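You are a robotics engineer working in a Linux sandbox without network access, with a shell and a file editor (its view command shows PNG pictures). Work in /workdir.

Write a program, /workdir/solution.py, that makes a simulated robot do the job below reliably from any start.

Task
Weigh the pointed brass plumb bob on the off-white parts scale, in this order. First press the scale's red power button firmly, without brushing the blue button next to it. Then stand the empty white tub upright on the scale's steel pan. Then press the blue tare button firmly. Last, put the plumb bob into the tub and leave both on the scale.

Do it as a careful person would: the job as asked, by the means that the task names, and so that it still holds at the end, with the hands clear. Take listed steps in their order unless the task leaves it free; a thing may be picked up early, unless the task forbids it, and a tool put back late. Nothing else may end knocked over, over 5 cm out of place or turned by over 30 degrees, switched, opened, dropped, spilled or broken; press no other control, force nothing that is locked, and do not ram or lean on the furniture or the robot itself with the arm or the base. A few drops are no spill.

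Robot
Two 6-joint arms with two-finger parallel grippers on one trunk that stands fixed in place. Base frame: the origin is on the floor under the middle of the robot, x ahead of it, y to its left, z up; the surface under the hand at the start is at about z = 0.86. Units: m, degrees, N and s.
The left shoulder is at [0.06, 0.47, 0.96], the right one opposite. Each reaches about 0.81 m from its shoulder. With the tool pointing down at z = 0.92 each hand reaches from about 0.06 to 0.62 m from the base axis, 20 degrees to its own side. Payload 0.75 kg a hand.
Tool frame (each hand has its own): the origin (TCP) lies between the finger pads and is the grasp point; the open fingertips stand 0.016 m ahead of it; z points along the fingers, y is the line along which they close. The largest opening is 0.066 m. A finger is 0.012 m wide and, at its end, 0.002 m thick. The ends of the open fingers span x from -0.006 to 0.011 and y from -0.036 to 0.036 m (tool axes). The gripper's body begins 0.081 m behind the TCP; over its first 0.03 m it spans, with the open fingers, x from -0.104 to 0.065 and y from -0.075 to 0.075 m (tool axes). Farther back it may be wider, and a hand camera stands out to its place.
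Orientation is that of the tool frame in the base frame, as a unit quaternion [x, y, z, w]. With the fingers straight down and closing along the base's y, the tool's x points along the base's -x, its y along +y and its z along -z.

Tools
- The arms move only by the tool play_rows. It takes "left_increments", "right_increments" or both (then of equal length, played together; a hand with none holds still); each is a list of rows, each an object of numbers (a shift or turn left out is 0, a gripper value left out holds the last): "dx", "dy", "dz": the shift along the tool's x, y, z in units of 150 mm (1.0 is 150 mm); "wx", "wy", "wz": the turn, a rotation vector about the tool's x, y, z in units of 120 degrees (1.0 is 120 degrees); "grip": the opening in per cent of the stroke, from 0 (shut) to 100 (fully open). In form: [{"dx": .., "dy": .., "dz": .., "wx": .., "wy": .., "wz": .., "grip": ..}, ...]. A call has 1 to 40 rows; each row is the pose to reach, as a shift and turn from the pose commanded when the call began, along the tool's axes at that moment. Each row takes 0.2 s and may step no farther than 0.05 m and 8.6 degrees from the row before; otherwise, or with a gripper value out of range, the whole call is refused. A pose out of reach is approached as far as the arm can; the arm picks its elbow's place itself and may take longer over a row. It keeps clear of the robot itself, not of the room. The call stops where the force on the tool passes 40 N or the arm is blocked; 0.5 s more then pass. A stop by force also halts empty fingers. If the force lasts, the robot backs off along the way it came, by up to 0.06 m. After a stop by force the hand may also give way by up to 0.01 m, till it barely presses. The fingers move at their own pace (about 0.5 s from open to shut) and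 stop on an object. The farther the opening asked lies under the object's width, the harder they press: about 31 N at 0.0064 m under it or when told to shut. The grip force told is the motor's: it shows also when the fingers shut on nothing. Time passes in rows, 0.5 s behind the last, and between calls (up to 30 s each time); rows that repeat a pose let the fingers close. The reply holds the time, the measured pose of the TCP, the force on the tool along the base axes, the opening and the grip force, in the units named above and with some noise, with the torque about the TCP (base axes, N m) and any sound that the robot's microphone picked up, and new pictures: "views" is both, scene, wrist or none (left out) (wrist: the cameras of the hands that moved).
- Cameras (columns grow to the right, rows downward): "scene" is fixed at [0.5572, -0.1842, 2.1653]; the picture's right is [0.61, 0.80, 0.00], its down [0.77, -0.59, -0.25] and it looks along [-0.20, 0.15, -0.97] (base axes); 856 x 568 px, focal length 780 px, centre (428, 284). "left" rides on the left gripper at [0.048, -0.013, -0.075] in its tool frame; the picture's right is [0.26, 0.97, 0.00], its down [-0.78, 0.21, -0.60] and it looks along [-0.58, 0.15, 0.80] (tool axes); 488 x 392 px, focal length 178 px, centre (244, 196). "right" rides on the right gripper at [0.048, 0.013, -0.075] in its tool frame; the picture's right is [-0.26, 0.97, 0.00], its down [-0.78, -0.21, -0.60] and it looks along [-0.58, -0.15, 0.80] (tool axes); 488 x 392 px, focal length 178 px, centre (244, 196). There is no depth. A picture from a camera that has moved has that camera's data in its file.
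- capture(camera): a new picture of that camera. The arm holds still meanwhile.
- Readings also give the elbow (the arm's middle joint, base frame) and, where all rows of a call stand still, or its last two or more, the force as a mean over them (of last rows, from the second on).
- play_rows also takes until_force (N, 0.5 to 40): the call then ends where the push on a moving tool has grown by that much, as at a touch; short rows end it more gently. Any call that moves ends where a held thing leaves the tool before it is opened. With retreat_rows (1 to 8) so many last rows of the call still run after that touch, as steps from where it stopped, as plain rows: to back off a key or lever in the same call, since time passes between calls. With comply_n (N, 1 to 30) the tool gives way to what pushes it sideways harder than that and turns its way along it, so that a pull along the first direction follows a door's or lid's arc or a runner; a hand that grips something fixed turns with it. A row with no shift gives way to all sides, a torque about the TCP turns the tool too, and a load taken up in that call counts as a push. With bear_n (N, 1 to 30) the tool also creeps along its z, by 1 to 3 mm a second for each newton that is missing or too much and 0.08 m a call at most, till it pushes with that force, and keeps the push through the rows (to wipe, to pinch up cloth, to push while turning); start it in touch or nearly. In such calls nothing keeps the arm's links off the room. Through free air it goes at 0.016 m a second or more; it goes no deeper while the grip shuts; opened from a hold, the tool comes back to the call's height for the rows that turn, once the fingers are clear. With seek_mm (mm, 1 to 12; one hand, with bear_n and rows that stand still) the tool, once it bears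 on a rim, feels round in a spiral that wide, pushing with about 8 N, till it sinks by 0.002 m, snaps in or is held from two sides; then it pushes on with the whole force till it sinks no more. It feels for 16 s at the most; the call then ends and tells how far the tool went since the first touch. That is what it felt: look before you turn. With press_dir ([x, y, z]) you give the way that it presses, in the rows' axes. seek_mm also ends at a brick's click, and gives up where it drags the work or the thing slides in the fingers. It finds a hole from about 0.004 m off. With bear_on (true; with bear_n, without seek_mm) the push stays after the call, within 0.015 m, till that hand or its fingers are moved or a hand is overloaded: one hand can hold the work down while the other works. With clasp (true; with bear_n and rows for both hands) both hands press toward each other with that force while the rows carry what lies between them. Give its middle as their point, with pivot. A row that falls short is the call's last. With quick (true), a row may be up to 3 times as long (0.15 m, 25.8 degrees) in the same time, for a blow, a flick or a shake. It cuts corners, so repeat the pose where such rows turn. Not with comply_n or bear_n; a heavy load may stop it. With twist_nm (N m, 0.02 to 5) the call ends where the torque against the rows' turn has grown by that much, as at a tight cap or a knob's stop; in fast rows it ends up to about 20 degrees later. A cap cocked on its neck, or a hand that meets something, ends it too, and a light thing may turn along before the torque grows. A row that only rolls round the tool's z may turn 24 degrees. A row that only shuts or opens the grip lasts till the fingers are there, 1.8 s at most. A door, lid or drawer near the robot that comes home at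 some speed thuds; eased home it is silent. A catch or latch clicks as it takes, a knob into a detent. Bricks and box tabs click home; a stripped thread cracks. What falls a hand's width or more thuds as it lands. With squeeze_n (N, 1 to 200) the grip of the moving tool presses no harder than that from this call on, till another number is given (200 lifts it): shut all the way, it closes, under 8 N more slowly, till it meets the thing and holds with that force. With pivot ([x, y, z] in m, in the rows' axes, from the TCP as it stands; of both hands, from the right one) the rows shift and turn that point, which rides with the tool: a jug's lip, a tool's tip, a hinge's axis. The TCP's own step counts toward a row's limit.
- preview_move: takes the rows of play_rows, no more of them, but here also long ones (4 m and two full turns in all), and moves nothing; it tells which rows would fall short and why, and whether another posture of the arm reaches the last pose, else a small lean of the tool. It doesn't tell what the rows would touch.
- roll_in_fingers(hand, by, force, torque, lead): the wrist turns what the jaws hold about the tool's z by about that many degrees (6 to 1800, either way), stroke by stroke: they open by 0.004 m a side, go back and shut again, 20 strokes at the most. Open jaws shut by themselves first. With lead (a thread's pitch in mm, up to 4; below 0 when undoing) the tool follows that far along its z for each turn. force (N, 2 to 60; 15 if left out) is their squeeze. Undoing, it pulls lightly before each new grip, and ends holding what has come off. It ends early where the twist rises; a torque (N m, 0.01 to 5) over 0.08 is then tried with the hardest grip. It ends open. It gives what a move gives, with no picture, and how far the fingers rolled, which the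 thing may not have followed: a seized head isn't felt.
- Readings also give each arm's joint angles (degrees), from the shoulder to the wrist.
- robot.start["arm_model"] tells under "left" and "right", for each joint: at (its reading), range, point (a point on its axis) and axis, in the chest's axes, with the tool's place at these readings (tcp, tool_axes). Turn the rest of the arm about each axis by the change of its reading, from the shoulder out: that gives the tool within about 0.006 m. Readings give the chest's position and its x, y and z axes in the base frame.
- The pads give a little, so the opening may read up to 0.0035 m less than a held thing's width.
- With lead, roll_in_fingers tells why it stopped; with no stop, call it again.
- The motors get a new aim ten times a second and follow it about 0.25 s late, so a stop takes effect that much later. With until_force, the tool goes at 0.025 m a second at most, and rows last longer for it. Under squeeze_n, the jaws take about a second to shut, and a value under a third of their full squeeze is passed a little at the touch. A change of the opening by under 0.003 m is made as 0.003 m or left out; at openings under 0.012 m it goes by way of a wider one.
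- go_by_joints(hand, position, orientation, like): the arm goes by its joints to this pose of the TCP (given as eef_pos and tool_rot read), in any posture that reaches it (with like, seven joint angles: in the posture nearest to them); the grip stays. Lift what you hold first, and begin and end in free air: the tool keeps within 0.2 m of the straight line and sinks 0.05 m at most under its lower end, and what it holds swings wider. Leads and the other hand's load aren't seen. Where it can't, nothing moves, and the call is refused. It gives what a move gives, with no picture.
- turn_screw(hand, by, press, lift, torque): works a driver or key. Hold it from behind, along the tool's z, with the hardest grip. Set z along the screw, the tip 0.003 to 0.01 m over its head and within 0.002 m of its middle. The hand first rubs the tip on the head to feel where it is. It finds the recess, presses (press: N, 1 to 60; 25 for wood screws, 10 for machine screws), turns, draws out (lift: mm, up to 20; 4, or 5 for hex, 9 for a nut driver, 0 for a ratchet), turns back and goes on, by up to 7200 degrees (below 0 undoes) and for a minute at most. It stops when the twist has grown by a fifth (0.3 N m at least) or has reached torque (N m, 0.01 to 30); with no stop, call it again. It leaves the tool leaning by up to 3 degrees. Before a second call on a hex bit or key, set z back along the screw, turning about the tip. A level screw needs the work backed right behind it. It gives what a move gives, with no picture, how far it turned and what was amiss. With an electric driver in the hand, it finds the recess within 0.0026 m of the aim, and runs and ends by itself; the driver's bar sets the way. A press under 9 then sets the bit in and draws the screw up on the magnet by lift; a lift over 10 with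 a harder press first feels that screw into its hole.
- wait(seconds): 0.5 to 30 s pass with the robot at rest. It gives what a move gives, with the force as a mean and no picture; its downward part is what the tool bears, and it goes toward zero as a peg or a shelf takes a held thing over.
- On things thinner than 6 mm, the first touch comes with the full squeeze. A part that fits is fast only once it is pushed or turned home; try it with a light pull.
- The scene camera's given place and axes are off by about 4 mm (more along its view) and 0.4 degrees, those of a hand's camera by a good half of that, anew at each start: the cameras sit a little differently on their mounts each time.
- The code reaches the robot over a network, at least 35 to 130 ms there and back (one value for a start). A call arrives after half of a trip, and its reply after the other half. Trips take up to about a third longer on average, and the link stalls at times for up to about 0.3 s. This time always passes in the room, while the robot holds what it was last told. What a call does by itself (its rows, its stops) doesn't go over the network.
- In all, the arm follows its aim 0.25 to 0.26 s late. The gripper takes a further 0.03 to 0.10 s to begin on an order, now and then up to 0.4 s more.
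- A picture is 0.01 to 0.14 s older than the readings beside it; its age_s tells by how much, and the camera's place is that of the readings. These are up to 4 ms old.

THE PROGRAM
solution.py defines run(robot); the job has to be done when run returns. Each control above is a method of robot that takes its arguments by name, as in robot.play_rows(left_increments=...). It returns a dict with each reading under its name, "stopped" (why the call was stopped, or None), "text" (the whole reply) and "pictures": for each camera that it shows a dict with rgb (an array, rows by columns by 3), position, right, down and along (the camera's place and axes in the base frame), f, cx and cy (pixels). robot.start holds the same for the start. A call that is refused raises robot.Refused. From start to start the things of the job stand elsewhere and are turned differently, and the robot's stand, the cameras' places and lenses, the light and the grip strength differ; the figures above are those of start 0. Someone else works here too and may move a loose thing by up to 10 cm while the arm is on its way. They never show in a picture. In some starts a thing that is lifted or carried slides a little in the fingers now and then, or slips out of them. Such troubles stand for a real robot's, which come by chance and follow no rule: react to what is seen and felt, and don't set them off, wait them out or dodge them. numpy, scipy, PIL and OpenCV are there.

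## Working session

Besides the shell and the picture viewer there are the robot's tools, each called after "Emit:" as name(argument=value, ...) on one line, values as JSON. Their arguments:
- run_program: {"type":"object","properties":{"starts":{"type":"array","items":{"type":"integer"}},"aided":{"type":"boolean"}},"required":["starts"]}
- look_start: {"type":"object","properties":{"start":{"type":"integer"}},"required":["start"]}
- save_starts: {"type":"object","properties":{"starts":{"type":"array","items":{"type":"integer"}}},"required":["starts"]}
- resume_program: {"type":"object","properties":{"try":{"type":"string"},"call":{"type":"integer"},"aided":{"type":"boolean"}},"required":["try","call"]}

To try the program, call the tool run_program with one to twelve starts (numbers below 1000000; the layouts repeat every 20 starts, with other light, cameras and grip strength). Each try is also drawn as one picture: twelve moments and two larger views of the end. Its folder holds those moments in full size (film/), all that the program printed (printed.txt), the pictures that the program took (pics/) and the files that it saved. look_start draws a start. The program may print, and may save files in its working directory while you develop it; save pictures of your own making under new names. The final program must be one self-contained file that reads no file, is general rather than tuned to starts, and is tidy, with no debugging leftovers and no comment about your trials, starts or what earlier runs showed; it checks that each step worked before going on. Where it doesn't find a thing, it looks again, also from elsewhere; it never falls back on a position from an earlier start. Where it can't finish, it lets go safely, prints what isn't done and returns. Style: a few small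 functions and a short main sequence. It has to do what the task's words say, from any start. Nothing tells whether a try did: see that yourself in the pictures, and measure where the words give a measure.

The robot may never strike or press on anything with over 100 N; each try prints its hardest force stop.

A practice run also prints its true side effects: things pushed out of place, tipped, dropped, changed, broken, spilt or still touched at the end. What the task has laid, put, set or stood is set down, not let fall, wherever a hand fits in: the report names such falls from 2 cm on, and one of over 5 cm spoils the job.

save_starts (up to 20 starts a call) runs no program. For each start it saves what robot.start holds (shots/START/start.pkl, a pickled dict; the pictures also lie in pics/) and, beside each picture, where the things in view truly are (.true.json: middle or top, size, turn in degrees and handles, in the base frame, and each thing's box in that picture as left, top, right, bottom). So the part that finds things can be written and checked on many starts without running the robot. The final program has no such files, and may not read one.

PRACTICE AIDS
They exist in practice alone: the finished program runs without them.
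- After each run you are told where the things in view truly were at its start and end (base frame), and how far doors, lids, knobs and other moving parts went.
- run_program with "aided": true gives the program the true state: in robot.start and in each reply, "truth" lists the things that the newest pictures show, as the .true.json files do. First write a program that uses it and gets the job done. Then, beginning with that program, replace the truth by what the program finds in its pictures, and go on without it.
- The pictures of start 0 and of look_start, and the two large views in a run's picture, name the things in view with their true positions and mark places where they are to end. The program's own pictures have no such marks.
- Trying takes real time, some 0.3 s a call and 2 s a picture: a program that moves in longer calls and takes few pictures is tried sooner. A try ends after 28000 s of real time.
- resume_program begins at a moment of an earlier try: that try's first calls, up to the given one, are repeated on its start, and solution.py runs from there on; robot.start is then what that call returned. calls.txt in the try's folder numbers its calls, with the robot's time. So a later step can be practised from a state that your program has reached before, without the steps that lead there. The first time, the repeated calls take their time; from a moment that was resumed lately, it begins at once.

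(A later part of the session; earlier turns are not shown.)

```bash
cd /workdir; wc -l dev/main.py; sed -n 1,330p dev/main.py
```

```text
654 dev/main.py
"""Weigh the plumb bob: switch the scale on, stand the tub on its pan, tare, put the bob in.

The scene camera finds the things and reads the display; the hand cameras guide each approach.
Units are metres and degrees. A pose is [x, y, z, yaw, tilt about x, tilt about y].
"""
from collections import namedtuple
from functools import partial
from itertools import product

import cv2
import numpy as np
from scipy.optimize import least_squares
from scipy.spatial.transform import Rotation as Rot

UP = np.array([0.0, 0.0, 1.0])
TABLE = 0.86
PANEL_Z, BUTTON_Z, PAN_Z = TABLE + 0.045, TABLE + 0.049, TABLE + 0.064
LEVELS = (TABLE, PANEL_Z, PAN_Z)
BENCH = np.array([[0.15, -0.6], [0.7, 0.6]])
LOOKOUTS = np.array(list(product((0.32, 0.46), (-0.4, -0.2, 0.0, 0.2, 0.4), (PANEL_Z,))))
GLARE = np.log(245)

BUTTON_RADIUS, BUTTON_GAP = 0.0075, 0.043
DISPLAY_BODY_PAN = np.array([[-0.008, 0.079, -0.004], [0.1, 0.035, -0.004], [0.135, 0.035, 0.015]])  # from red button
BODY_HALF, PAN_HALF = (0.14, 0.11), (0.095, 0.1)
TUB_HALF, TUB_CORNER, TUB_HEIGHT, TUB_FLOOR = 0.0582, 0.0135, 0.06, 0.003
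BOB_RADIUS, BOB_BARREL, BOB_HEIGHT = 0.015, 0.018, 0.05
LYING_PITCHES = (90, 115)  # on its barrel, on its cone
TUB_SLACK = np.array([0.012, 0.012, 0.006, 4, 3, 3])

STROKE, WRIST_BACK, WRIST_REACH, MOST_LEAN = 0.066, 0.2, 0.585, 58
TIP = np.array([0.003, 0.0, 0.016])
TRAVEL_Z = TABLE + 0.22
PUSH = 16  # upward force beyond what the joints' friction feigns
HAND_OUTLINE = np.array([(x, y * k, z) for k in (-1, -0.5, 0, 0.5, 1) for xs, y, z in (
    ((-0.006, 0.006), 0.027, 0.016), ((-0.012, 0.012), 0.038, -0.01), ((-0.029, 0.029), 0.051, -0.044),
    ((-0.029, 0.029), 0.077, -0.073), ((0.064,), 0.03, -0.072), ((-0.118, -0.065), 0.03, -0.095)) for x in xs])

STEPS = ("switch the scale on", "stand the tub on the pan", "tare the scale", "put the bob into the tub")
ROUNDS = 16

Box = namedtuple("Box", "top yaw half")
Scale = namedtuple("Scale", "red blue body pan digits")
Bob = namedtuple("Bob", "pose lying")
Grasp = namedtuple("Grasp", "point heading lean")
rng = np.random.default_rng(0)


class Trouble(Exception):
    """A step went wrong; the hands withdraw and the bench is looked at afresh."""


# Geometry

def towards(heading):
    return np.array([np.cos(np.radians(heading)), np.sin(np.radians(heading)), 0.0])


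def heading_of(vector):
    return np.degrees(np.arctan2(vector[1], vector[0]))


def nearest_turn(angle, wanted, period):
    return wanted + (angle - wanted + period / 2) % period - period / 2


def apart(a, b):
    return np.linalg.norm(a[..., :2] - b[..., :2], axis=-1)


def tilt_of(pose):
    return Rot.from_rotvec(pose[..., 4:] @ np.eye(3)[:2], degrees=True)


def tool_rot(heading, lean):
    """Fingers down, leaning towards the heading and closing across it."""
    return Rot.from_euler("ZY", [heading, 180 - lean], degrees=True)


def beside(box, points):
    """How far the points lie outside the box's footprint (negative inside)."""
    axes = np.array([towards(box.yaw), towards(box.yaw + 90)])
    return (abs((points - box.top) @ axes.T) - box.half).max(-1)


def tub_box(tub):
    return Box(tub[:3], tub[3], TUB_HALF)


def level_below(z):
    return min(LEVELS, key=lambda level: abs(z - level))


# Pictures

def project(pic, points):
    offsets = points - pic["position"]
    depth = np.maximum(offsets @ pic["along"], 1e-3)
    return np.stack([pic["cx"] - 0.5 + pic["f"] * (offsets @ pic["right"]) / depth,
                     pic["cy"] - 0.5 + pic["f"] * (offsets @ pic["down"]) / depth], -1)


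def on_level(pic, pixel, z):
    u, v = (pixel + 0.5 - [pic["cx"], pic["cy"]]) / pic["f"]
    ray = pic["along"] + u * pic["right"] + v * pic["down"]
    return pic["position"] + ray * (z - pic["position"][2]) / min(ray[2], -1e-3)


def pixels_across(pic, place, length):
    return pic["f"] * length / max((place - pic["position"]) @ pic["along"], 1e-3)


def lookup(image, pixels):
    pixels = pixels.astype(np.float32)
    return cv2.remap(image, pixels[..., 0], pixels[..., 1], cv2.INTER_LINEAR)


def log_colours(pic):
    return cv2.split(np.log(cv2.GaussianBlur(pic["rgb"].astype(np.float32), (0, 0), 0.7) + 8))


def paleness(pic):
    """How white each pixel is, measured against the picture's own colour cast."""
    r, g, b = log_colours(pic)
    bright = g > np.percentile(g, 90) - 1.15
    warmth = r - b - np.percentile((r - b)[bright], 15)
    return (np.clip((0.28 - abs(warmth)) / 0.1, 0, 1) * bright).astype(np.float32)


def blobs(pic, mask, z, radius):
    """Patches of the mask that could be a thing of this radius on the bench, as (place, pixels)."""
    count, labels, stats, centres = cv2.connectedComponentsWithStats(mask.astype(np.uint8))
    for i in 1 + np.flatnonzero(stats[1:count, cv2.CC_STAT_AREA] > 12):
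        place = on_level(pic, centres[i], z)
        fill = stats[i, cv2.CC_STAT_AREA] / (np.pi * pixels_across(pic, place, radius) ** 2)
        if 0.35 < fill < 3.5 and np.all((BENCH[0] < place[:2]) & (place[:2] < BENCH[1])):
            yield place, np.argwhere(labels == i)[:, ::-1]


# Finding the scale

def button_places(pic, colour):
    r, g, b = log_colours(pic)
    mask = (r - g - np.maximum(g - b, 0) > 0.22) & (r > 4) if colour == "red" else (b - r > 0.3) & (b > 4)
    return [place for place, _ in blobs(pic, mask, BUTTON_Z, BUTTON_RADIUS)]


def shown_digits(pic, middle, yaw):
    """Number of digits on the display, told by the centred text's width: 0 when off, None when unreadable."""
    across, along = np.mgrid[-7:8, -56:57][..., None] / 1000
    shade = lookup(log_colours(pic)[0], project(pic, middle + across * towards(yaw) + along * towards(yaw + 90)))
    ground = cv2.morphologyEx(shade, cv2.MORPH_CLOSE, np.ones((1, 15)))
    ink = (ground - shade).mean(0)
    first, last = ink[:22].argmax(), 91 + ink[91:].argmax()
    if min(ink[first], ink[last]) < 0.08 or not 76 < last - first < 94 or np.ptp(ground[:, first:last]) > 0.7:
        return None
    text = ink[first + 7:last - 6]
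    if text.max() < 0.1:
        return None if np.median(ground) > GLARE else 0
    width = 83 * abs(2 * np.flatnonzero(text > 0.3 * text.max()) + 1 - len(text)).max() / (last - first)
    return int(np.clip(round((width - 20) / 13.5), 1, 3))


def find_scale(pic):
    """The scale, placed by its two buttons on their pale panel."""
    for red, blue in product(button_places(pic, "red"), button_places(pic, "blue")):
        between = project(pic, np.array([[(red + blue) / 2]]))
        if abs(apart(red, blue) / BUTTON_GAP - 1) < 0.2 and lookup(paleness(pic), between) > 0.5:
            yaw = heading_of(red - blue) - 90
            display, body, pan = red + Rot.from_euler("Z", yaw, degrees=True).apply(DISPLAY_BODY_PAN)
            return Scale(red, blue, Box(body, yaw, BODY_HALF), Box(pan, yaw, PAN_HALF), shown_digits(pic, display, yaw))
    return None


# Finding the tub

def rim_points(poses):
    straight = TUB_HALF - TUB_CORNER
    quarter = np.r_[TUB_HALF + 1j * straight * np.linspace(-1, 1, 10),
                    straight * (1 + 1j) + TUB_CORNER * np.exp(1j * np.radians([30, 60]))]
    ring = np.concatenate([quarter * 1j ** k for k in range(4)])
    turns = (tilt_of(poses) * Rot.from_rotvec(poses[:, 3:4] * UP, degrees=True)).as_matrix()
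    return poses[:, None, :3] + np.c_[ring.real, ring.imag, 0 * ring.real] @ turns.transpose(0, 2, 1)


def from_afar(pic):
    return pic["position"][2] > TABLE + 0.6


def pale_lines(pic):
    """For eight directions, how much each pixel looks like a rim: a bright line, or the top of a darker wall."""
    _, g, b = log_colours(pic)
    grey, pale = (g + b) / 2, paleness(pic)
    grid = np.dstack(np.meshgrid(np.arange(grey.shape[1]), np.arange(grey.shape[0])))
    downward = (grid - [pic["cx"], pic["cy"]]) / pic["f"] * pic["along"][2] - [pic["right"][2], pic["down"][2]]
    maps = []
    for angle in np.arange(8) * 22.5:
        along, across = towards(angle)[:2], towards(angle + 90)[:2]
        line = sum(lookup(grey, grid + k * along) for k in (-3, -1.5, 0, 1.5, 3)) / 5
        ridge = 0
        for width in (2,) if from_afar(pic) else (2, 4, 6):
            sides = np.maximum(lookup(line, grid + width * across), lookup(line, grid - width * across))
            ridge = np.maximum(ridge, line - sides)
        wall = np.sign(downward @ across)[..., None] * across
        step = np.maximum(line - lookup(line, grid + 2 * wall), 0) * lookup(pale, grid + 3 * wall)
        maps.append(pale * np.maximum(ridge / (ridge + 0.025), 0.8 * step / (step + 0.04)))
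    return maps


def fit_rim(pic, poses):
    """Narrow a cloud of rim poses down, coarse to fine; returns the best and how well it matches."""
    lines, pale = pale_lines(pic), paleness(pic)
    _, g, b = log_colours(pic)
    unhidden = ((g > np.percentile(g, 90) - 1.15) & (g - b < 0.55)).astype(np.float32)
    for coarse in np.repeat([8, 6, 4, 3, 2, 1.5, 1, 0.5], 2):
        blur = coarse * (0.35 if from_afar(pic) else 0.7)
        kernel = np.ones((2 * int(blur) + 1,) * 2)
        stack = np.vstack([cv2.GaussianBlur(cv2.dilate(line, kernel), (0, 0), blur) for line in lines])
        pixels = project(pic, rim_points(poses))
        run_x, run_y = np.moveaxis(np.roll(pixels, -1, 1) - np.roll(pixels, 1, 1), -1, 0)
        way = np.round(np.arctan2(run_y, run_x) * 8 / np.pi) % 8
        seen = lookup(unhidden, pixels)
        hits = seen * lookup(stack, pixels + way[..., None] * [0, len(pale)]) + 0.25 * (1 - seen)
        inside = 0.25 * pixels.mean(1, keepdims=True) + 0.75 * pixels[:, ::3]
        match = hits.mean(1) - 0.5 * lookup(unhidden * (1 - pale), inside).mean(1)
        order = np.argsort(0.0005 * (poses[:, 4:] ** 2).sum(1) - match)[:150]
        best = poses[order]
        spread = TUB_SLACK * coarse * 0.03 * rng.uniform(0.2, 1.5, (2500, 1))
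        poses = np.r_[best, rng.choice(best, 2500) + rng.normal(size=spread.shape) * spread]
    return best[0], match[order[0]]


def find_tub(pic, scale, expected_level):
    """The tub standing on the pan or on the table; it must match better where it is not expected."""
    pale = cv2.blur(paleness(pic), (41, 41) if from_afar(pic) else (25, 25))
    fits = [(None, 0)]
    for level, area in ((PAN_Z, scale.pan.top[:2] + [[-0.09], [0.09]]), (TABLE, BENCH)):
        rim_z = level + TUB_HEIGHT
        poses = rng.uniform([*area[0], rim_z, 0, 0, 0], [*area[1], rim_z, 90, 0, 0], (100000, 6))
        likely = lookup(pale, project(pic, poses[:, :3]).reshape(100, -1, 2)).ravel() > 0.4
        likely &= (beside(scale.body, poses[:, :3]) > 0.03) == (level == TABLE)
        likely &= apart(poses, pic["position"]) < 1.3 * (pic["position"][2] - rim_z)
        if likely.any():
            tub, match = fit_rim(pic, rng.choice(poses[likely], 20000))
            needed = 0.53 if level == expected_level and from_afar(pic) else 0.66
            fits.append((np.r_[on_level(pic, project(pic, tub[:3]), rim_z), tub[3], 0, 0], match - needed))
    return max(fits, key=lambda fit: fit[1])[0]


def refind_tub(pic, expected, needed=0.45):
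    tub, match = fit_rim(pic, expected + rng.normal(size=(8000, 6)) * TUB_SLACK)
    return tub if match > needed and abs(tub[2] - expected[2]) < 0.025 and np.hypot(*tub[4:]) < 12 else None


# Finding the bob

def bob_points(pose, pitch):
    """Outline points of the bob, whose pose is that of the middle of its barrel."""
    ring = np.array([towards(angle) for angle in range(0, 360, 15)]) * BOB_RADIUS
    body = np.vstack([ring - UP * BOB_BARREL / 2, ring + UP * BOB_BARREL / 2, UP * (BOB_HEIGHT - BOB_BARREL / 2)])
    return pose[:3] + (tilt_of(pose) * Rot.from_euler("ZY", [pose[3], pitch], degrees=True)).apply(body)


def fit_bob(pic, brass, patch, foot, yaw, pitch):
    """Fit the bob's silhouette to a patch; returns a merit (edge contrast less misfit) and the bob."""
    guess = np.r_[foot - bob_points(np.zeros(6), pitch)[:, 2].min() * UP, yaw, 0, 0]
    ways = np.array([towards(angle)[:2] for angle in range(0, 360, 18)]).T
    extent = (patch @ ways).max(0) + 0.3
    tolerance = 0.5 + 0.02 * pixels_across(pic, foot, BOB_RADIUS)

    def misfit(pose):
        outline = (project(pic, bob_points(pose, pitch)) @ ways).max(0)
        return np.r_[(outline - extent) / tolerance, (pose - guess)[2:] / [0.003, 1000, 3, 3]]

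    fit = least_squares(misfit, guess, x_scale=[0.01, 0.01, 0.01, 30, 10, 10], loss="soft_l1", max_nfev=15)
    corners = project(pic, bob_points(fit.x, pitch))
    edge = corners[(corners @ ways).argmax(0)]
    inner, outer = lookup(brass, np.array([edge - 2 * ways.T, edge + 2 * ways.T]))
    contrast = min(np.percentile(inner - outer, 35), 0.5)
    return contrast - 0.02 * fit.cost - 0.03 * (pitch > 0), Bob(fit.x, pitch > 0)


def best_bob(pic, possible, postures):
    """The best fitting bob in these postures, among the places for which possible(place, level) holds."""
    r, g, b = log_colours(pic)
    brass = (g - b) * (r > g)
    fits = [(-0.12, None)]
    for limit, level in product((0.35, 0.45, 0.55, 0.65), LEVELS):
        mask = cv2.morphologyEx((brass > limit).astype(np.uint8), cv2.MORPH_OPEN, np.ones((3, 3)))
        for place, patch in blobs(pic, mask, level + 0.02, BOB_RADIUS):
            if possible(place, level):
                fits += [fit_bob(pic, brass, patch, np.r_[place[:2], level], *posture) for posture in postures]
    return max(fits, key=lambda fit: fit[0])[1]


def find_bob(pic, scale):
    def supported(place, level):
        off_body, off_pan = beside(scale.body, place), beside(scale.pan, place)
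        return {TABLE: off_body > (0.05 if scale.digits == 3 else -0.015),
                PANEL_Z: off_body < -0.015 and off_pan > 0 and scale.digits != 3,
                PAN_Z: off_pan < 0.015 and scale.digits != 1}[level]

    return best_bob(pic, supported, [(0, 0), *product((0, 120, 240), LYING_PITCHES)])


def refind_bob(lying, pic, pose):
    postures = list(product([pose[3]], LYING_PITCHES if lying else [0]))
    seen = best_bob(pic, lambda place, level: apart(place, pose) < 0.06, postures)
    return seen and seen.pose


# Moving

class Arm:
    """One arm, steered by its fingertips."""

    def __init__(self, robot, side):
        self.robot, self.side = robot, side
        start = robot.start
        self.shoulder = start["chest position"] + np.array(start["arm_model"][side]["point"][1])
        self.outward = np.sign(self.shoulder[1])
        self.parked = False
        self.taken_from = None
        self.note(start)

    def note(self, reply):
        self.rot = Rot.from_quat(reply[self.side + "_tool_rot"])
        self.tip = reply[self.side + "_eef_pos"] + self.rot.apply(TIP)
        self.width = reply[self.side + "_width"]
        self.pushing = reply[self.side + "_force"][2] > PUSH
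```

```bash
cd /workdir; sed -n 330,700p dev/main.py; cat dev/wrap.py
```

```text
        self.pushing = reply[self.side + "_force"][2] > PUSH

    def play(self, rows, **options):
        self.parked = False
        reply = self.robot.play_rows(**{self.side + "_increments": rows}, **options)
        self.note(reply)
        if reply["stopped"]:
            raise Trouble(reply["stopped"])
        return reply

    def lean_for(self, point, heading, least=0):
        """The smallest lean with which the fingertips reach the point."""
        for lean in range(least, MOST_LEAN):
            wrist = point - tool_rot(heading, lean).apply(TIP + WRIST_BACK * UP)
            if np.linalg.norm(wrist - self.shoulder) < WRIST_REACH:
                return lean
        return MOST_LEAN

    def go(self, point, heading, lean, opening=None, step=0.03, within=np.inf):
        """Move straight to the point, correcting until the soft joints have settled within this distance."""
        rot = tool_rot(heading, self.lean_for(point, heading, lean))
        grip = {} if opening is None else {"grip": 100 * opening / STROKE}
        for _ in range(6):
            shift = self.rot.inv().apply(point - rot.apply(TIP) - self.tip) + TIP
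            turn = (self.rot.inv() * rot).as_rotvec(degrees=True)
            count = int(max(np.linalg.norm(shift) / step, np.linalg.norm(turn) / 7)) + 1
            rows = np.linspace(0, np.r_[shift / 0.15, turn / 120], count + 1)[1:].tolist()
            self.play([dict(zip(("dx", "dy", "dz", "wx", "wy", "wz"), row), **grip) for row in rows])
            if np.linalg.norm(point - self.tip) < within or self.pushing:
                break

    def settle(self, point, heading, lean, within=0.003):
        """Move slowly and exactly to the point."""
        self.go(point, heading, lean, step=0.015, within=within)
        if np.linalg.norm(point - self.tip) > within + 0.006:
            raise Trouble(f"the {self.side} hand does not get where it should")

    def rise(self, z):
        """Go straight up to this height, keeping the hand's heading and lean."""
        if self.tip[2] < z - 0.01:
            heading = heading_of(self.rot.apply([0, 1, 0])) - 90
            lean = round(np.degrees(np.arcsin(self.rot.apply(UP) @ towards(heading))))
            self.go(np.r_[self.tip[:2], z], heading, lean, step=0.02, within=0.015)

    def bear(self, force, rows=12):
        """Sink straight down until the hand presses with this force."""
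        return self.play([{}] * rows, bear_n=force, press_dir=self.rot.inv().apply(-UP).tolist())

    def touch_down(self):
        """Sink gently until the hand, or what it holds, rests on something."""
        for _ in range(4):
            before = self.tip[2]
            self.bear(2)
            if before - self.tip[2] < 0.002:
                break

    def look(self):
        return self.robot.capture(camera=self.side)["pictures"][self.side]

    def ready(self, opening=None):
        self.go(np.array([0.32, self.shoulder[1], TRAVEL_Z]), 0, 0, opening, step=0.04)

    def park(self):
        """Put back whatever is still held, then leave the scene camera's view."""
        if self.parked:
            return
        if self.taken_from and self.width > 0.001:
            self.rise(PAN_Z + TUB_HEIGHT + 0.035)
            self.lower(self.taken_from)
            self.release()
        self.taken_from = None
        self.rise(TRAVEL_Z - 0.03)
        self.ready()
        self.go(np.array([0.25, self.shoulder[1] + 0.19 * self.outward, TRAVEL_Z]), 45 * self.outward, 0, step=0.04)
        self.parked = True

    def take(self, grasp, widths, squeeze):
        self.play([{"grip": 0}], squeeze_n=squeeze)
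        self.taken_from = grasp._replace(point=self.tip)
        if not widths[0] < self.width < widths[1]:
            self.release()
            raise Trouble("the fingers did not get a proper hold")

    def lower(self, grasp):
        """Bring the load over its place and sink until it stands; returns how far too high it stands."""
        point, heading, lean = grasp
        self.go(np.r_[point[:2], max(self.tip[2], point[2] + 0.035)], heading, lean, step=0.02, within=0.008)
        self.go(point + 0.017 * UP, heading, lean, step=0.015, within=0.005)
        self.touch_down()
        return self.tip[2] - point[2]

    def release(self):
        opening = np.clip(self.width + 0.011, 0.026, STROKE)
        self.taken_from = None
        self.play([{"grip": 100 * opening / STROKE}])


def close_in(arm, name, pose, grasp_for, refind, distances, agreement=0.005):
    """Approach along the fingers, correcting by the hand camera until two looks agree."""
    allowed = 0.05
    for distance in distances + distances[-1:] * 2:
        point, heading, lean = grasp_for(pose)
        if arm.lean_for(point, heading) == MOST_LEAN:
            raise Trouble(f"the {name} is out of reach")
        arm.go(point - distance * tool_rot(heading, lean).apply(UP), heading, lean, within=0.01)
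        seen = refind(arm.look(), pose)
        if seen is None or apart(seen, pose) > allowed:
            raise Trouble(f"the {name} is not where it was seen")
        if distance == distances[-1] and apart(seen, pose) < agreement:
            return seen
        pose, allowed = seen, 0.018
    raise Trouble(f"the looks at the {name} do not agree")


def nearest_arm(arms, place):
    return min(arms, key=lambda arm: apart(arm.shoulder, place))


def views(arms, likely):
    """Pictures of the bench: from the scene camera, then from a hand over the likely place and over all others."""
    for _ in range(2):
        yield arms[0].robot.capture(camera="scene")["pictures"]["scene"]
    for place in [likely, *rng.permutation(LOOKOUTS)]:
        arm = nearest_arm(arms, place)
        if arm.parked:
            park(arms)
            arm.ready(STROKE)
        heading = heading_of(place - arm.shoulder)
        lean = arm.lean_for(place + 0.05 * UP, heading, 5)
        arm.go(place - 0.19 * tool_rot(heading, lean).apply(UP), heading, lean, step=0.04)
        yield arm.look()


def search(arms, likely, find):
    found = next((thing for thing in map(find, views(arms, likely)) if thing is not None), None)
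    park(arms)
    return found


def park(arms):
    for arm in arms:
        arm.park()


# The steps

def press(arm, place, colour):
    """Press a button with the shut fingertips; returns where the hand found it and whether it clicked."""
    heading = heading_of(place - arm.shoulder)
    lean = arm.lean_for(place + 0.02 * UP, heading, 12)

    def refind(pic, guess):
        return min(button_places(pic, colour), key=lambda seen: apart(seen, guess), default=None)

    arm.ready(0)
    button = close_in(arm, colour + " button", place, lambda point: Grasp(point, heading, lean), refind,
                      [0.11, 0.06, 0.035])
    arm.settle(button + 0.018 * UP, heading, lean)
    return button, any("click" in str(arm.bear(force, 15).get("heard")) for force in (12, 25))


def wall_grasp(arm, tub, heading, lean):
    """Grasp of the tub's outer side wall, with the fingers' plane nearest to the heading."""
    heading = nearest_turn(tub[3], heading, 90)
    pinch = tub[:3] + tilt_of(tub).apply(TUB_HALF * towards(heading + 90 * arm.outward) - 0.012 * UP)
    point = pinch + 0.012 * tool_rot(heading, lean).apply(UP)
    return Grasp(point, heading, arm.lean_for(point, heading, lean))


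def inside_grasp(arm, tub, lean):
    """Where the fingertips end when the bob stands in the tub, the hand square to its walls."""
    heading = nearest_turn(tub[3], heading_of(tub[:3] - arm.shoulder), 90)
    point = tub[:3] + tilt_of(tub).apply((TUB_FLOOR + 0.005 - TUB_HEIGHT) * UP)
    lean = arm.lean_for(point, heading, lean)
    return Grasp(point + 0.018 * np.sin(np.radians(lean)) * towards(heading), heading, lean)


def tub_goal(arm, other, pan):
    """Grasp for standing the tub in the middle of the pan, turned so that both arms reach it well."""
    def grasps(turn):
        tub = np.r_[pan.top + TUB_HEIGHT * UP, pan.yaw - turn * arm.outward, 0, 0]
        return wall_grasp(arm, tub, -turn * arm.outward, 10), inside_grasp(other, tub, 10)

    turn = min(range(0, 45, 5), key=lambda turn: grasps(turn)[0].lean + 2 * grasps(turn)[1].lean + 0.3 * turn)
    return grasps(turn)[0]


def move_tub(arm, other, tub, pan):
    goal = tub_goal(arm, other, pan)
    heading = nearest_turn(tub[3], heading_of(tub[:3] - arm.shoulder) + 10 * arm.outward, 90)

    def grasp_for(pose):
        return wall_grasp(arm, pose, heading, goal.lean)

    arm.ready(0.042)
    grasp = grasp_for(close_in(arm, "tub", tub, grasp_for, refind_tub, [0.14, 0.08, 0.045]))
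    arm.settle(*grasp)
    arm.take(grasp, (0.001, 0.008), 20)
    goal.point[2] = arm.tip[2] + PAN_Z - level_below(tub[2] - TUB_HEIGHT)
    arm.rise(goal.point[2] + 0.04)
    arm.lower(goal)
    arm.release()


def barrel_grasp(pose, heading, lean):
    """Fingertips down on what the bob rests on, with its barrel between the pads."""
    height = pose[2] - level_below(pose[2] - 0.012)
    return Grasp(pose[:3] + height * (np.tan(np.radians(lean)) * towards(heading) - UP), heading, lean)


def clearest_way(arm, bob, boxes, least_lean):
    """Heading and lean for taking the bob that keep the hand away from the scale and the tub."""
    radial = heading_of(bob.pose[:3] - arm.shoulder)
    headings = [nearest_turn(bob.pose[3], radial, 180)] if bob.lying else radial + np.arange(-60, 61, 10)
    ways = [(heading, arm.lean_for(bob.pose[:3], heading, least_lean + extra))
            for heading, extra in product(headings, (0, 8, 16))]

    def cost(way):
        hand = barrel_grasp(bob.pose, *way).point + tool_rot(*way).apply(HAND_OUTLINE - TIP)
        gaps = [np.maximum(beside(box, hand), hand[:, 2] - box.top[2]).min() for box in boxes]
        return 5000 * sum(max(0.015 - gap, 0) for gap in gaps) + way[1] + 0.1 * abs(way[0])

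    return min(ways, key=cost)


def move_bob(arm, bob, tub, scale):
    heading, lean = clearest_way(arm, bob, (scale.body, scale.pan, tub_box(tub)), inside_grasp(arm, tub, 10).lean)

    def grasp_for(pose):
        return barrel_grasp(pose, nearest_turn(pose[3], heading, 180) if bob.lying else heading, lean)

    def hover_for(pose):
        inside = inside_grasp(arm, pose, lean)
        return inside._replace(point=inside.point + (TUB_HEIGHT + 0.015) * UP)

    arm.ready(0.05)
    grasp = grasp_for(close_in(arm, "bob", bob.pose, grasp_for, partial(refind_bob, bob.lying), [0.135, 0.07, 0.035]))
    arm.settle(grasp.point + 0.014 * UP, grasp.heading, grasp.lean)
    arm.touch_down()
    arm.take(grasp, (0.025, 0.033), 200)
    standing_z = arm.tip[2] - grasp.point[2] + PAN_Z + TUB_FLOOR
    arm.rise(tub[2] + 0.04)
    tub = close_in(arm, "tub", tub, hover_for, partial(refind_tub, needed=0.4), [0.03, 0.02], 0.012)
    goal = inside_grasp(arm, tub, lean)
    goal.point[2] = standing_z
    if arm.lower(goal) > 0.015:
        raise Trouble("the hand met something before the bob stood in the tub")
    arm.release()


class Job:
    """What has been done so far; each advance looks at the bench and does the first step still open."""

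    def __init__(self, robot):
        self.left, self.right = self.arms = Arm(robot, "left"), Arm(robot, "right")
        self.open_step = 0
        self.power_clicked = self.tare_clicked = False
        self.placings = 0
        self.red_at_hand = None
        self.scale = None

    def find(self, name, likely, finder):
        thing = search(self.arms, likely, finder)
        if thing is None:
            raise Trouble(f"the {name} is nowhere to be seen")
        return thing

    def advance(self):
        likely = self.scale.red if self.scale else LOOKOUTS.mean(0)
        scale = self.scale = self.find("scale", likely, find_scale)
        if scale.digits == 0 or (scale.digits is None and not self.power_clicked):
            return self.switch_on()
        self.open_step = max(self.open_step, 1)
        level = PAN_Z if self.placings else TABLE
        tub = self.find("tub", scale.pan.top + 0.03 * UP, lambda pic: find_tub(pic, scale, level))
        leeway = 0.045 if self.tare_clicked else min(0.015 + 0.01 * self.placings, 0.045)
        if apart(tub, scale.pan.top) > leeway:
            return self.stand_tub(tub)
        if not self.tare_clicked or (self.open_step == 2 and scale.digits not in (1, None)):
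            return self.tare()
        return self.load_bob(tub)

    def switch_on(self):
        self.open_step, self.tare_clicked = 0, False
        self.red_at_hand, self.power_clicked = press(self.right, self.scale.red, "red")

    def stand_tub(self, tub):
        self.open_step, self.tare_clicked = 1, False
        pan = self.scale.pan
        if tub[1] > pan.top[1] + 0.1:
            move_tub(self.left, self.right, tub, pan)
        else:
            if self.red_at_hand is not None and apart(self.red_at_hand, self.scale.red) < 0.045:
                pan = pan._replace(top=pan.top + self.red_at_hand - self.scale.red)
            move_tub(self.right, self.left, tub, pan)
        self.placings += 1

    def tare(self):
        self.open_step = 2
        _, self.tare_clicked = press(self.right, self.scale.blue, "blue")

    def load_bob(self, tub):
        self.open_step = 3
        bob = search(self.arms, tub[:3] - 0.03 * UP, lambda pic: find_bob(pic, self.scale))
        if bob and beside(tub_box(tub), bob.pose[:3]) > 0:
            move_bob(nearest_arm(self.arms, bob.pose), bob, tub, self.scale)
        elif self.scale.digits == 3 or (bob and self.scale.digits is None):
            self.open_step = len(STEPS)
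        else:
            raise Trouble("the bob is neither on the bench nor weighing on the scale")


def run(robot):
    job = Job(robot)
    for rounds_left in range(ROUNDS, -1, -1):
        try:
            park(job.arms)
            if rounds_left:
                job.advance()
        except (Trouble, robot.Refused) as trouble:
            print(f"Looking again: {trouble}")
        if job.open_step == len(STEPS):
            print("Done: the bob is in the tub on the tared scale.")
            return
    print("Not done: " + "; ".join(STEPS[job.open_step:]) + ".")


# ---- development logging (not part of the final program)
import sys as _sys, traceback as _tb
np.set_printoptions(precision=4, suppress=True, linewidth=200)
_log = None
def _p(*a): print(*a, file=_log, flush=True)
def _wrap(name, show):
    f = globals()[name]
    def g(*a, **k):
        r = f(*a, **k); _p(" ", name, show(a, r)); return r
    globals()[name] = g
_wrap("fit_rim", lambda a, r: f"{r[0]} {r[1]:.2f}")
_wrap("best_bob", lambda a, r: r)
_wrap("find_scale", lambda a, r: r and f"red {r.red} pan {r.pan.top} yaw {r.pan.yaw:.1f} digits {r.digits}")
_wrap("tub_goal", lambda a, r: r)
_wrap("clearest_way", lambda a, r: r)
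_wrap("button_places", lambda a, r: f"{a[1]} {r}")
_play = Arm.play
_n = [0]
def _pl(self, rows, **k):
    try:
        r = _play(self, rows, **k)
    except Exception as e:
        _p("EXC", self.side, self.tip, self.width, repr(e)[:300]); raise
    fr = _sys._getframe(1); who = []
    while fr and len(who) < 3: who.append(fr.f_code.co_name); fr = fr.f_back
    aim = _sys._getframe(1).f_locals.get("point")
    _p(f"{r['time']:.1f}", self.side[0], "<".join(who), len(rows), self.tip, "" if aim is None else f"err {((self.tip - aim) * 1000).round(1)}", "w", self.width, r[self.side + "_finger_force"], "F", r[self.side + "_force"], r.get("heard") or "")
    return r
Arm.play = _pl
_run = run
def run(robot):
    global _log
    _log = open("out.txt", "w")
    try: _run(robot)
    except Exception: print(_tb.format_exc()); raise
```

```bash
cd /workdir; cat dev/overeval.py; echo ------; cat dev/tubeval.py; echo -----; cat dev/summ.py; cat dev/drop.py
```

```text
import sys,pickle,inspect; sys.path.insert(0,'dev')
import numpy as np, cv2, main as M
from multiprocessing import Pool
cv2.setNumThreads(1)
S=pickle.load(open('dev/overset.pkl','rb'))
def one(s):
    n,p,e,w=s; q,m=M.fit_rim(p,e+M.rng.normal(size=(8000,6))*M.TUB_SLACK); return n,*(1000*(q[:2]-w)),1000*(q[2]-.984),m
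F,PL=inspect.getsource(M.fit_rim),inspect.getsource(M.pale_lines)
for v in sys.argv[1:]:
    o=dict(z=0,sat=0,gen=0); o.update(eval(f'dict({v})')); f,pl=F,PL
    if o['z']: f=f.replace("- match)[:150]",f"+ {o['z']} * ((poses[:, 2] - 0.984) / 0.01) ** 2 - match)[:150]")
    if o['sat']: f=f.replace("    for coarse in","    unhidden *= cv2.erode(g, np.ones((9, 9))) < GLARE\n    for coarse in")
    if o['gen']: pl=pl.replace("        maps.append(",f"        back = np.maximum(line - lookup(line, grid - 3 * wall), 0)\n        ridge = np.maximum(ridge, np.minimum(back, 0.025 * {o['gen']} / (1 - {o['gen']})))\n        maps.append(")
    exec(f,M.__dict__); exec(pl,M.__dict__)
    with Pool(2) as P: R=P.map(one,S)
    A=np.array([r[1:] for r in R]); e=np.hypot(A[:,0]-np.median(A[:,0]),A[:,1]-np.median(A[:,1]))
    print(v or 'main','bias',np.median(A[:,:3],0).round(1),'err',np.percentile(e,[50,75,90,100]).round(1),'z',np.percentile(A[:,2],[0,10,90,100]).round(0),'score',np.percentile(A[:,3],[0,10,50]).round(2),[f'{R[i][0][4:]} {e[i]:.0f}' for i in np.argsort(-e)[:4]],flush=True)
------
import sys,pickle,collections; sys.path.insert(0,'dev')
import main as M, numpy as np, cv2
from multiprocessing import Pool
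cv2.setNumThreads(1)
S=pickle.load(open('dev/tubset.pkl','rb'))
def variant(mix,soft,w):
    def pale_lines(pic):
        _,g,b=M.log_colours(pic); grey,pale=(g+b)/2,M.paleness(pic)
        grid=np.dstack(np.meshgrid(np.arange(grey.shape[1]),np.arange(grey.shape[0]))).astype(np.float32)
        sink=(grid-[pic['cx'],pic['cy']])/pic['f']*pic['along'][2]-[pic['right'][2],pic['down'][2]]
        maps=[]
        for angle in np.arange(8)*22.5:
            along,across=M.towards(angle)[:2],M.towards(angle+90)[:2]
            line=sum(M.lookup(grey,grid+k*along) for k in (-3,-1.5,0,1.5,3))/5
            wall=np.sign(sink@across)[...,None]*across
            ridge=0
            for width in w if pic['position'][2]<1.46 else (2,):
                ridge=np.maximum(ridge,np.minimum(*[line-M.lookup(line,grid+k*across) for k in (width,-width)]))
            step=np.maximum(line-M.lookup(line,grid+2*wall),0)
            step=step/(step+soft)*M.lookup(pale,grid+3*wall); ridge=ridge/(ridge+.025)
            maps.append((pale*(mix*step+(1-mix)*ridge if mix<=1 else np.maximum(ridge,step*(mix-1)))).astype(np.float32))
        return maps
    return pale_lines
def one(i):
    g,name,pic,sc,p=S[i]; out=[]; f0=M.fit_rim; pl=M.pale_lines; L=pl(pic); M.pale_lines=lambda _:L
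    def fr(a,b): r=f0(a,b); out.append(r); return r
    M.fit_rim=fr
    if g.startswith(('scene','survey')): M.find_tub(pic,sc,0)
    else:
        for k in (0.015,0.06,0.09):
            a=M.rng.uniform(0,7); M.refind_tub(pic,p+np.r_[np.cos(a)*k,np.sin(a)*k,0,0,0,0])
    M.fit_rim=f0; M.pale_lines=pl
    ok=lambda q:M.apart(q,p)<(.035 if g.startswith('survey') else .02) and abs((q[3]-p[3]+45)%90-45)<9 and abs(q[2]-p[2])<.025
    return g,name,max([m for q,m in out if ok(q)],default=0),max([m for q,m in out if not ok(q)],default=0)
def report(groups=None):
    with Pool(2) as P: R=P.map(one,[i for i,x in enumerate(S) if not groups or x[0] in groups])
    for g in sorted({r[0] for r in R}):
        t=sorted(r[2] for r in R if r[0]==g); f=sorted(((r[3],r[1]) for r in R if r[0]==g),reverse=True)
        z=sum(x==0 for x in t); t=t[z:]
        print(f'  {g:13s} missed {z}/{len(t)+z} true',*['%.2f'%x for x in t[:4]],'med %.2f'%np.median(t or [0]),'false',*['%.2f'%x[0] for x in f[:4]],f[0][1],flush=True)
if __name__=='__main__':
    for a in sys.argv[1:]:
        print(a)
        if a!='main': M.pale_lines=variant(*eval(a))
        report()
-----
import sys,glob,re
for d in sorted(sum([glob.glob(f'runs/{a}_*') for a in sys.argv[1:]],[]),key=lambda d:(d[:8],int(d.split('start')[1]))):
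    L=open(d+'/out.txt').read().splitlines()
    rims=[l.split()[-1] for i,l in enumerate(L) if 'fit_rim' in l and 'close_in' in L[i-1]]
    scn=[l.split()[-1] for i,l in enumerate(L) if 'fit_rim' in l and 'close_in' not in L[i-1]]
    dig=''.join(l.split()[-1][0] for l in L if 'find_scale' in l)
    print(d[5:],'dig',dig,'hand',*[r[2:] for r in rims],'| scene',*[r[2:] for r in scn],'|',open(d+'/printed.txt').read().replace('\n',' ').replace('Looking again:','LA:')[:400].replace('Done: the bob is in the tub on the tared scale.','DONE'))


import time as _time
_r = np.random.default_rng(int(_time.time() * 1000) % 100000)
_pl2 = Arm.play
_left = {"bob": DROP_BOB, "tub": DROP_TUB}
def _drop(self, rows, **k):
    what = "bob" if self.width > 0.02 else "tub"
    if self.taken_from and _left[what] and len(rows) > 3 and "dx" in rows[0] and _r.random() < (0.4 if self.tip[2] < 0.95 else 1):
        _left[what] -= 1
        n = int(_r.integers(2, len(rows)))
        _pl2(self, rows[:n] + [dict(rows[n - 1], grip=min(100, 100 * (self.width + 0.012) / STROKE))] * 2)
        _p("DROP", what, self.tip); print("DROP", what, self.tip)
        _pl2(self, [{"dz": -0.15}]); _pl2(self, [{"grip": 0}])
        raise Trouble("dropped")
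    return _pl2(self, rows, **k)
Arm.play = _drop
```

```bash
cd /workdir; ls runs | tail -20; cut -c1-200 runs/018_start236/out.txt | head -70; cat runs/018_start236/printed.txt
```

```text
015_start212
015_start213
015_start214
016_start200
016_start202
016_start203
016_start209
016_start211
016_start216
017_start201
017_start205
017_start215
017_start218
017_start219
018_start205
018_start211
018_start220
018_start229
018_start236
018_start237
2.2 l go<ready<park 8 [0.3202 0.4664 1.0774] err [ 0.2 -3.5 -2.6] w 0.0659 0.1 F [12.0, -0.3, 8.7] 
4.1 l go<park<park 7 [0.248  0.6601 1.0792] err [-2.   0.2 -0.8] w 0.0659 0.1 F [-7.4, -9.0, -9.1] 
7.0 r go<ready<park 11 [ 0.3202 -0.4704  1.0761] err [ 0.2 -0.3 -3.9] w 0.0659 0.0 F [11.7, -0.3, 6.2] 
9.0 r go<park<park 7 [ 0.2477 -0.6593  1.0805] err [-2.3  0.8  0.5] w 0.0659 0.0 F [-7.3, 8.7, -8.1] 
  button_places red [array([0.2453, 0.1149, 0.909 ])]
  button_places blue [array([0.2452, 0.0718, 0.909 ])]
  find_scale red [0.2453 0.1149 0.909 ] pan [0.3805 0.1495 0.924 ] yaw -0.2 digits 0
11.1 r go<ready<press 7 [ 0.3171 -0.4771  1.076 ] err [-2.9 -7.  -4. ] w 0.0 16.4 F [-11.4, -0.4, -8.0] 
15.6 r go<close_in<press 20 [0.2379 0.0856 1.008 ] err [ 1.7 -0.5 -6.7] w 0.0 16.5 F [-8.1, -26.6, -9.9] 
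  button_places red [array([0.2471, 0.1253, 0.909 ])]
16.6 r go<close_in<press 2 [0.2404 0.111  0.9684] err [-1.7  1.5  1.7] w 0.0 15.7 F [-7.7, -25.2, -5.8] 
  button_places red [array([0.2475, 0.1232, 0.909 ])]
17.4 r go<close_in<press 1 [0.2433 0.1162 0.9458] err [-1.2  2.2  3.2] w 0.0 16.7 F [-3.6, -8.0, 1.8] 
  button_places red [array([0.2476, 0.1228, 0.909 ])]
18.5 r go<settle<press 2 [0.2477 0.1214 0.9226] err [ 0.1 -1.4 -4.4] w 0.0 16.9 F [-9.4, -29.3, -5.1] 
19.2 r go<settle<press 1 [0.2496 0.1247 0.9212] err [ 2.   1.9 -5.8] w 0.0 16.7 F [5.4, 18.0, 5.2] 
20.0 r go<settle<press 1 [0.2481 0.1221 0.9125] err [  0.5  -0.7 -14.5] w 0.0 16.5 F [10.8, 34.7, 4.5] 
20.7 r go<settle<press 1 [0.2472 0.1199 0.918 ] err [-0.4 -2.9 -9. ] w 0.0 16.2 F [2.0, 3.8, -6.6] 
21.5 r go<settle<press 1 [0.2481 0.1231 0.9295] err [0.5 0.4 2.5] w 0.0 16.0 F [9.5, 28.9, 2.9] 
25.0 r bear<<genexpr><press 15 [0.25   0.1282 0.9115]  w 0.0 16.2 F [6.5, 16.9, 16.5] click
27.0 r go<rise<park 7 [0.2492 0.1307 1.0104] err [ -0.7   2.4 -39.6] w 0.0 16.7 F [2.7, 8.8, -4.6] 
27.9 r go<rise<park 2 [0.2481 0.127  1.0519] err [-1.9 -1.3  1.9] w 0.0 16.4 F [-0.7, -0.1, -8.1] 
31.5 r go<ready<park 15 [ 0.3183 -0.4723  1.0743] err [-1.7 -2.2 -5.7] w 0.0 15.9 F [-10.8, 1.1, -10.0] 
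33.6 r go<park<park 7 [ 0.2488 -0.6601  1.083 ] err [-1.2 -0.   3. ] w 0.0 16.5 F [-7.8, 8.3, -9.6] 
  button_places red [array([0.2453, 0.1149, 0.909 ])]
  button_places blue [array([0.2452, 0.0718, 0.909 ])]
  find_scale red [0.2453 0.1149 0.909 ] pan [0.3805 0.1495 0.924 ] yaw -0.2 digits 0
35.6 r go<ready<press 7 [ 0.3213 -0.4726  1.0761] err [ 1.3 -2.5 -3.9] w 0.0 16.8 F [-11.7, 1.2, -7.5] 
40.0 r go<close_in<press 19 [0.2348 0.0804 1.0057] err [-1.4 -5.6 -9. ] w 0.0 15.9 F [-6.9, -26.4, -9.9] 
40.8 r go<close_in<press 1 [0.234  0.0888 1.0145] err [-2.2  2.8 -0.2] w 0.0 16.0 F [-9.2, -29.2, -11.1] 
  button_places red [array([0.2477, 0.1257, 0.909 ])]
41.8 r go<close_in<press 2 [0.2436 0.109  0.9684] err [ 0.8 -0.9  1.8] w 0.0 16.4 F [-9.8, -28.8, -6.6] 
  button_places red [array([0.2478, 0.1235, 0.909 ])]
42.7 r go<close_in<press 1 [0.2472 0.1178 0.9477] err [2.4 3.5 5. ] w 0.0 16.4 F [1.9, 3.4, 6.4] 
  button_places red [array([0.2477, 0.1227, 0.909 ])]
43.8 r go<settle<press 2 [0.2481 0.1222 0.9254] err [ 0.5 -0.5 -1.6] w 0.0 16.9 F [0.1, -0.2, 4.7] 
47.3 r bear<<genexpr><press 15 [0.248  0.1235 0.9108]  w 0.0 16.8 F [4.8, 16.0, 19.2] click
49.3 r go<rise<park 7 [0.2474 0.1249 1.0078] err [ -0.6   1.4 -42.2] w 0.0 16.3 F [-0.7, -1.3, -8.9] 
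50.6 r go<rise<park 3 [0.2486 0.1238 1.0514] err [0.6 0.3 1.4] w 0.0 16.0 F [-0.4, -3.0, -8.2] 
54.2 r go<ready<park 15 [ 0.3146 -0.4686  1.0785] err [-5.4  1.5 -1.5] w 0.0 16.8 F [-10.0, 0.3, -9.7] 
56.1 r go<park<park 7 [ 0.251  -0.6596  1.0768] err [ 1.   0.5 -3.2] w 0.0 16.5 F [-8.0, 8.9, -8.1] 
  button_places red [array([0.2452, 0.1155, 0.909 ])]
  button_places blue [array([0.2452, 0.0727, 0.909 ])]
  find_scale red [0.2452 0.1155 0.909 ] pan [0.3803 0.1504 0.924 ] yaw -0.0 digits 1
  fit_rim [ 0.2881  0.0797  0.9829 89.4726 -1.0199 -3.2245] 0.29
  fit_rim [ 0.3563 -0.1418  0.9147 74.3311  0.231   0.7458] 0.86
  tub_goal Grasp(point=array([0.4092, 0.1057, 0.9602]), heading=np.float64(24.966932422754056), lean=42)
60.1 r go<ready<move_tub 7 [ 0.3214 -0.4773  1.0764] err [ 1.4 -7.2 -3.6] w 0.0422 0.0 F [-11.1, -0.6, -9.2] 
63.3 r go<close_in<move_tub 13 [ 0.3862 -0.2446  1.003 ] err [-1.8 -3.8 -0.1] w 0.0422 0.0 F [-8.5, -4.8, -0.4] 
  fit_rim [ 0.3656 -0.1427  0.9223 74.1157 -0.7167 -1.7661] 0.82
65.1 r go<close_in<move_tub 3 [ 0.4089 -0.2018  0.9635] err [-0.5  0.8  0.7] w 0.0422 0.2 F [-12.5, -7.0, -1.3] 
  fit_rim [ 0.3647 -0.1429  0.9206 74.5733  0.075  -1.6229] 0.80
66.7 r go<close_in<move_tub 2 [ 0.4153 -0.1773  0.9336] err [-0.   2.4 -1.1] w 0.0422 0.1 F [-11.7, -7.5, 1.2] 
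  fit_rim [ 0.3634 -0.1423  0.9199 75.2224  0.3537 -2.2224] 0.68
68.4 r go<settle<move_tub 3 [ 0.422  -0.1485  0.9014] err [-0.2  0.8  0.3] w 0.0422 0.1 F [-11.6, -8.2, 1.8] 
69.4 r take<move_tub<stand_tub 1 [ 0.423  -0.1477  0.9016]  w 0.0019 21.8 F [-11.1, -6.4, 2.0] 
71.2 r go<rise<move_tub 6 [ 0.4246 -0.1484  0.9874] err [  1.6  -0.7 -18.2] w 0.0019 21.7 F [-0.6, 1.3, -9.4] 
71.9 r go<rise<move_tub 1 [ 0.4248 -0.1498  1.0066] err [ 1.8 -2.1  1. ] w 0.0019 22.2 F [-0.2, 0.0, -9.6] 
75.3 r go<lower<move_tub 14 [0.4068 0.1056 1.0255] err [-2.3 -0.2 19. ] w 0.0019 22.3 F [-11.8, -28.4, -8.7] 
76.0 r go<lower<move_tub 1 [0.4089 0.1088 1.0128] err [-0.3  3.1  6.2] w 0.0019 21.9 F [1.1, 5.9, 7.1] 
77.0 r go<lower<move_tub 2 [0.4091 0.1072 0.9813] err [-0.   1.5 -1.3] w 0.0019 21.5 F [-6.9, -17.3, -2.6] 
80.0 r bear<touch_down<lower 12 [0.4112 0.1076 0.9641]  w 0.0019 22.3 F [-2.7, -7.9, 2.7] 
82.9 r bear<touch_down<lower 12 [0.4122 0.1085 0.963 ]  w 0.0019 22.0 F [9.7, 25.5, 14.0] 
85.1 r release<move_tub<stand_tub 1 [0.4126 0.1088 0.9655]  w 0.0259 0.0 F [7.5, 16.1, 4.6] 
86.7 r go<rise<park 5 [0.4124 0.1083 1.0088] err [ -0.2  -0.6 -41.2] w 0.0259 0.0 F [3.8, 8.0, -5.4] 
87.9 r go<rise<park 3 [0.4121 0.1078 1.0509] err [-0.5 -1.1  0.9] w 0.0259 0.0 F [0.0, -0.9, -8.6] 
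91.5 r go<ready<park 15 [ 0.3175 -0.4698  1.0773] err [-2.5  0.3 -2.7] w 0.0259 0.0 F [-11.7, 1.0, -9.1] 
93.4 r go<park<park 7 [ 0.2503 -0.6583  1.0792] err [ 0.3  1.8 -0.8] w 0.0259 0.0 F [-7.8, 8.2, -9.9] 
  button_places red [array([0.2454, 0.1155, 0.909 ])]
  button_places blue [array([0.2454, 0.0727, 0.909 ])]
Looking again: the tub is not where it was seen
Looking again: the tub is not where it was seen
Looking again: the bob is not where it was seen
Looking again: the tub is not where it was seen
Done: the bob is in the tub on the tared scale.
```

```bash
cd /workdir; ls runs/018_start236 runs/018_start236/pics | head -80; head -30 runs/018_start236/calls.txt | cut -c1-250
```

```text
runs/018_start236:
calls.txt
film
film.png
out.txt
pics
printed.txt
solution.py

runs/018_start236/pics:
000_left.json
000_left.png
000_right.json
000_right.png
000_scene.json
000_scene.png
006_scene.json
006_scene.png
010_right.json
010_right.png
012_right.json
012_right.png
014_right.json
014_right.png
028_scene.json
028_scene.png
033_right.json
033_right.png
035_right.json
035_right.png
037_right.json
037_right.png
046_scene.json
046_scene.png
047_scene.json
047_scene.png
051_right.json
051_right.png
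053_right.json
053_right.png
055_right.json
055_right.png
075_scene.json
075_scene.png
076_scene.json
076_scene.png
080_right.json
080_right.png
082_right.json
082_right.png
084_right.json
084_right.png
093_scene.json
093_scene.png
094_scene.json
094_scene.png
095_scene.json
095_scene.png
098_left.json
098_left.png
101_left.json
101_left.png
103_left.json
103_left.png
114_left.json
114_left.png
116_left.json
116_left.png
131_scene.json
131_scene.png
132_scene.json
132_scene.png
133_scene.json
133_scene.png
136_left.json
136_left.png
138_left.json
138_left.png
140_left.json
140_left.png
1 2.2 s play_rows
2 4.1 s play_rows
3 7.0 s play_rows
4 9.0 s play_rows
5 9.1 s capture
6 11.1 s play_rows
7 15.6 s play_rows
8 15.7 s capture
9 16.6 s play_rows
10 16.7 s capture
11 17.4 s play_rows
12 17.5 s capture
13 18.5 s play_rows
14 19.2 s play_rows
15 20.0 s play_rows
16 20.7 s play_rows
17 21.5 s play_rows
18 25.0 s play_rows
19 27.0 s play_rows
20 27.9 s play_rows
21 31.5 s play_rows
22 33.6 s play_rows
23 33.6 s capture
24 35.6 s play_rows
25 40.0 s play_rows
26 40.8 s play_rows
27 40.9 s capture
28 41.8 s play_rows
29 41.9 s capture
30 42.7 s play_rows
```

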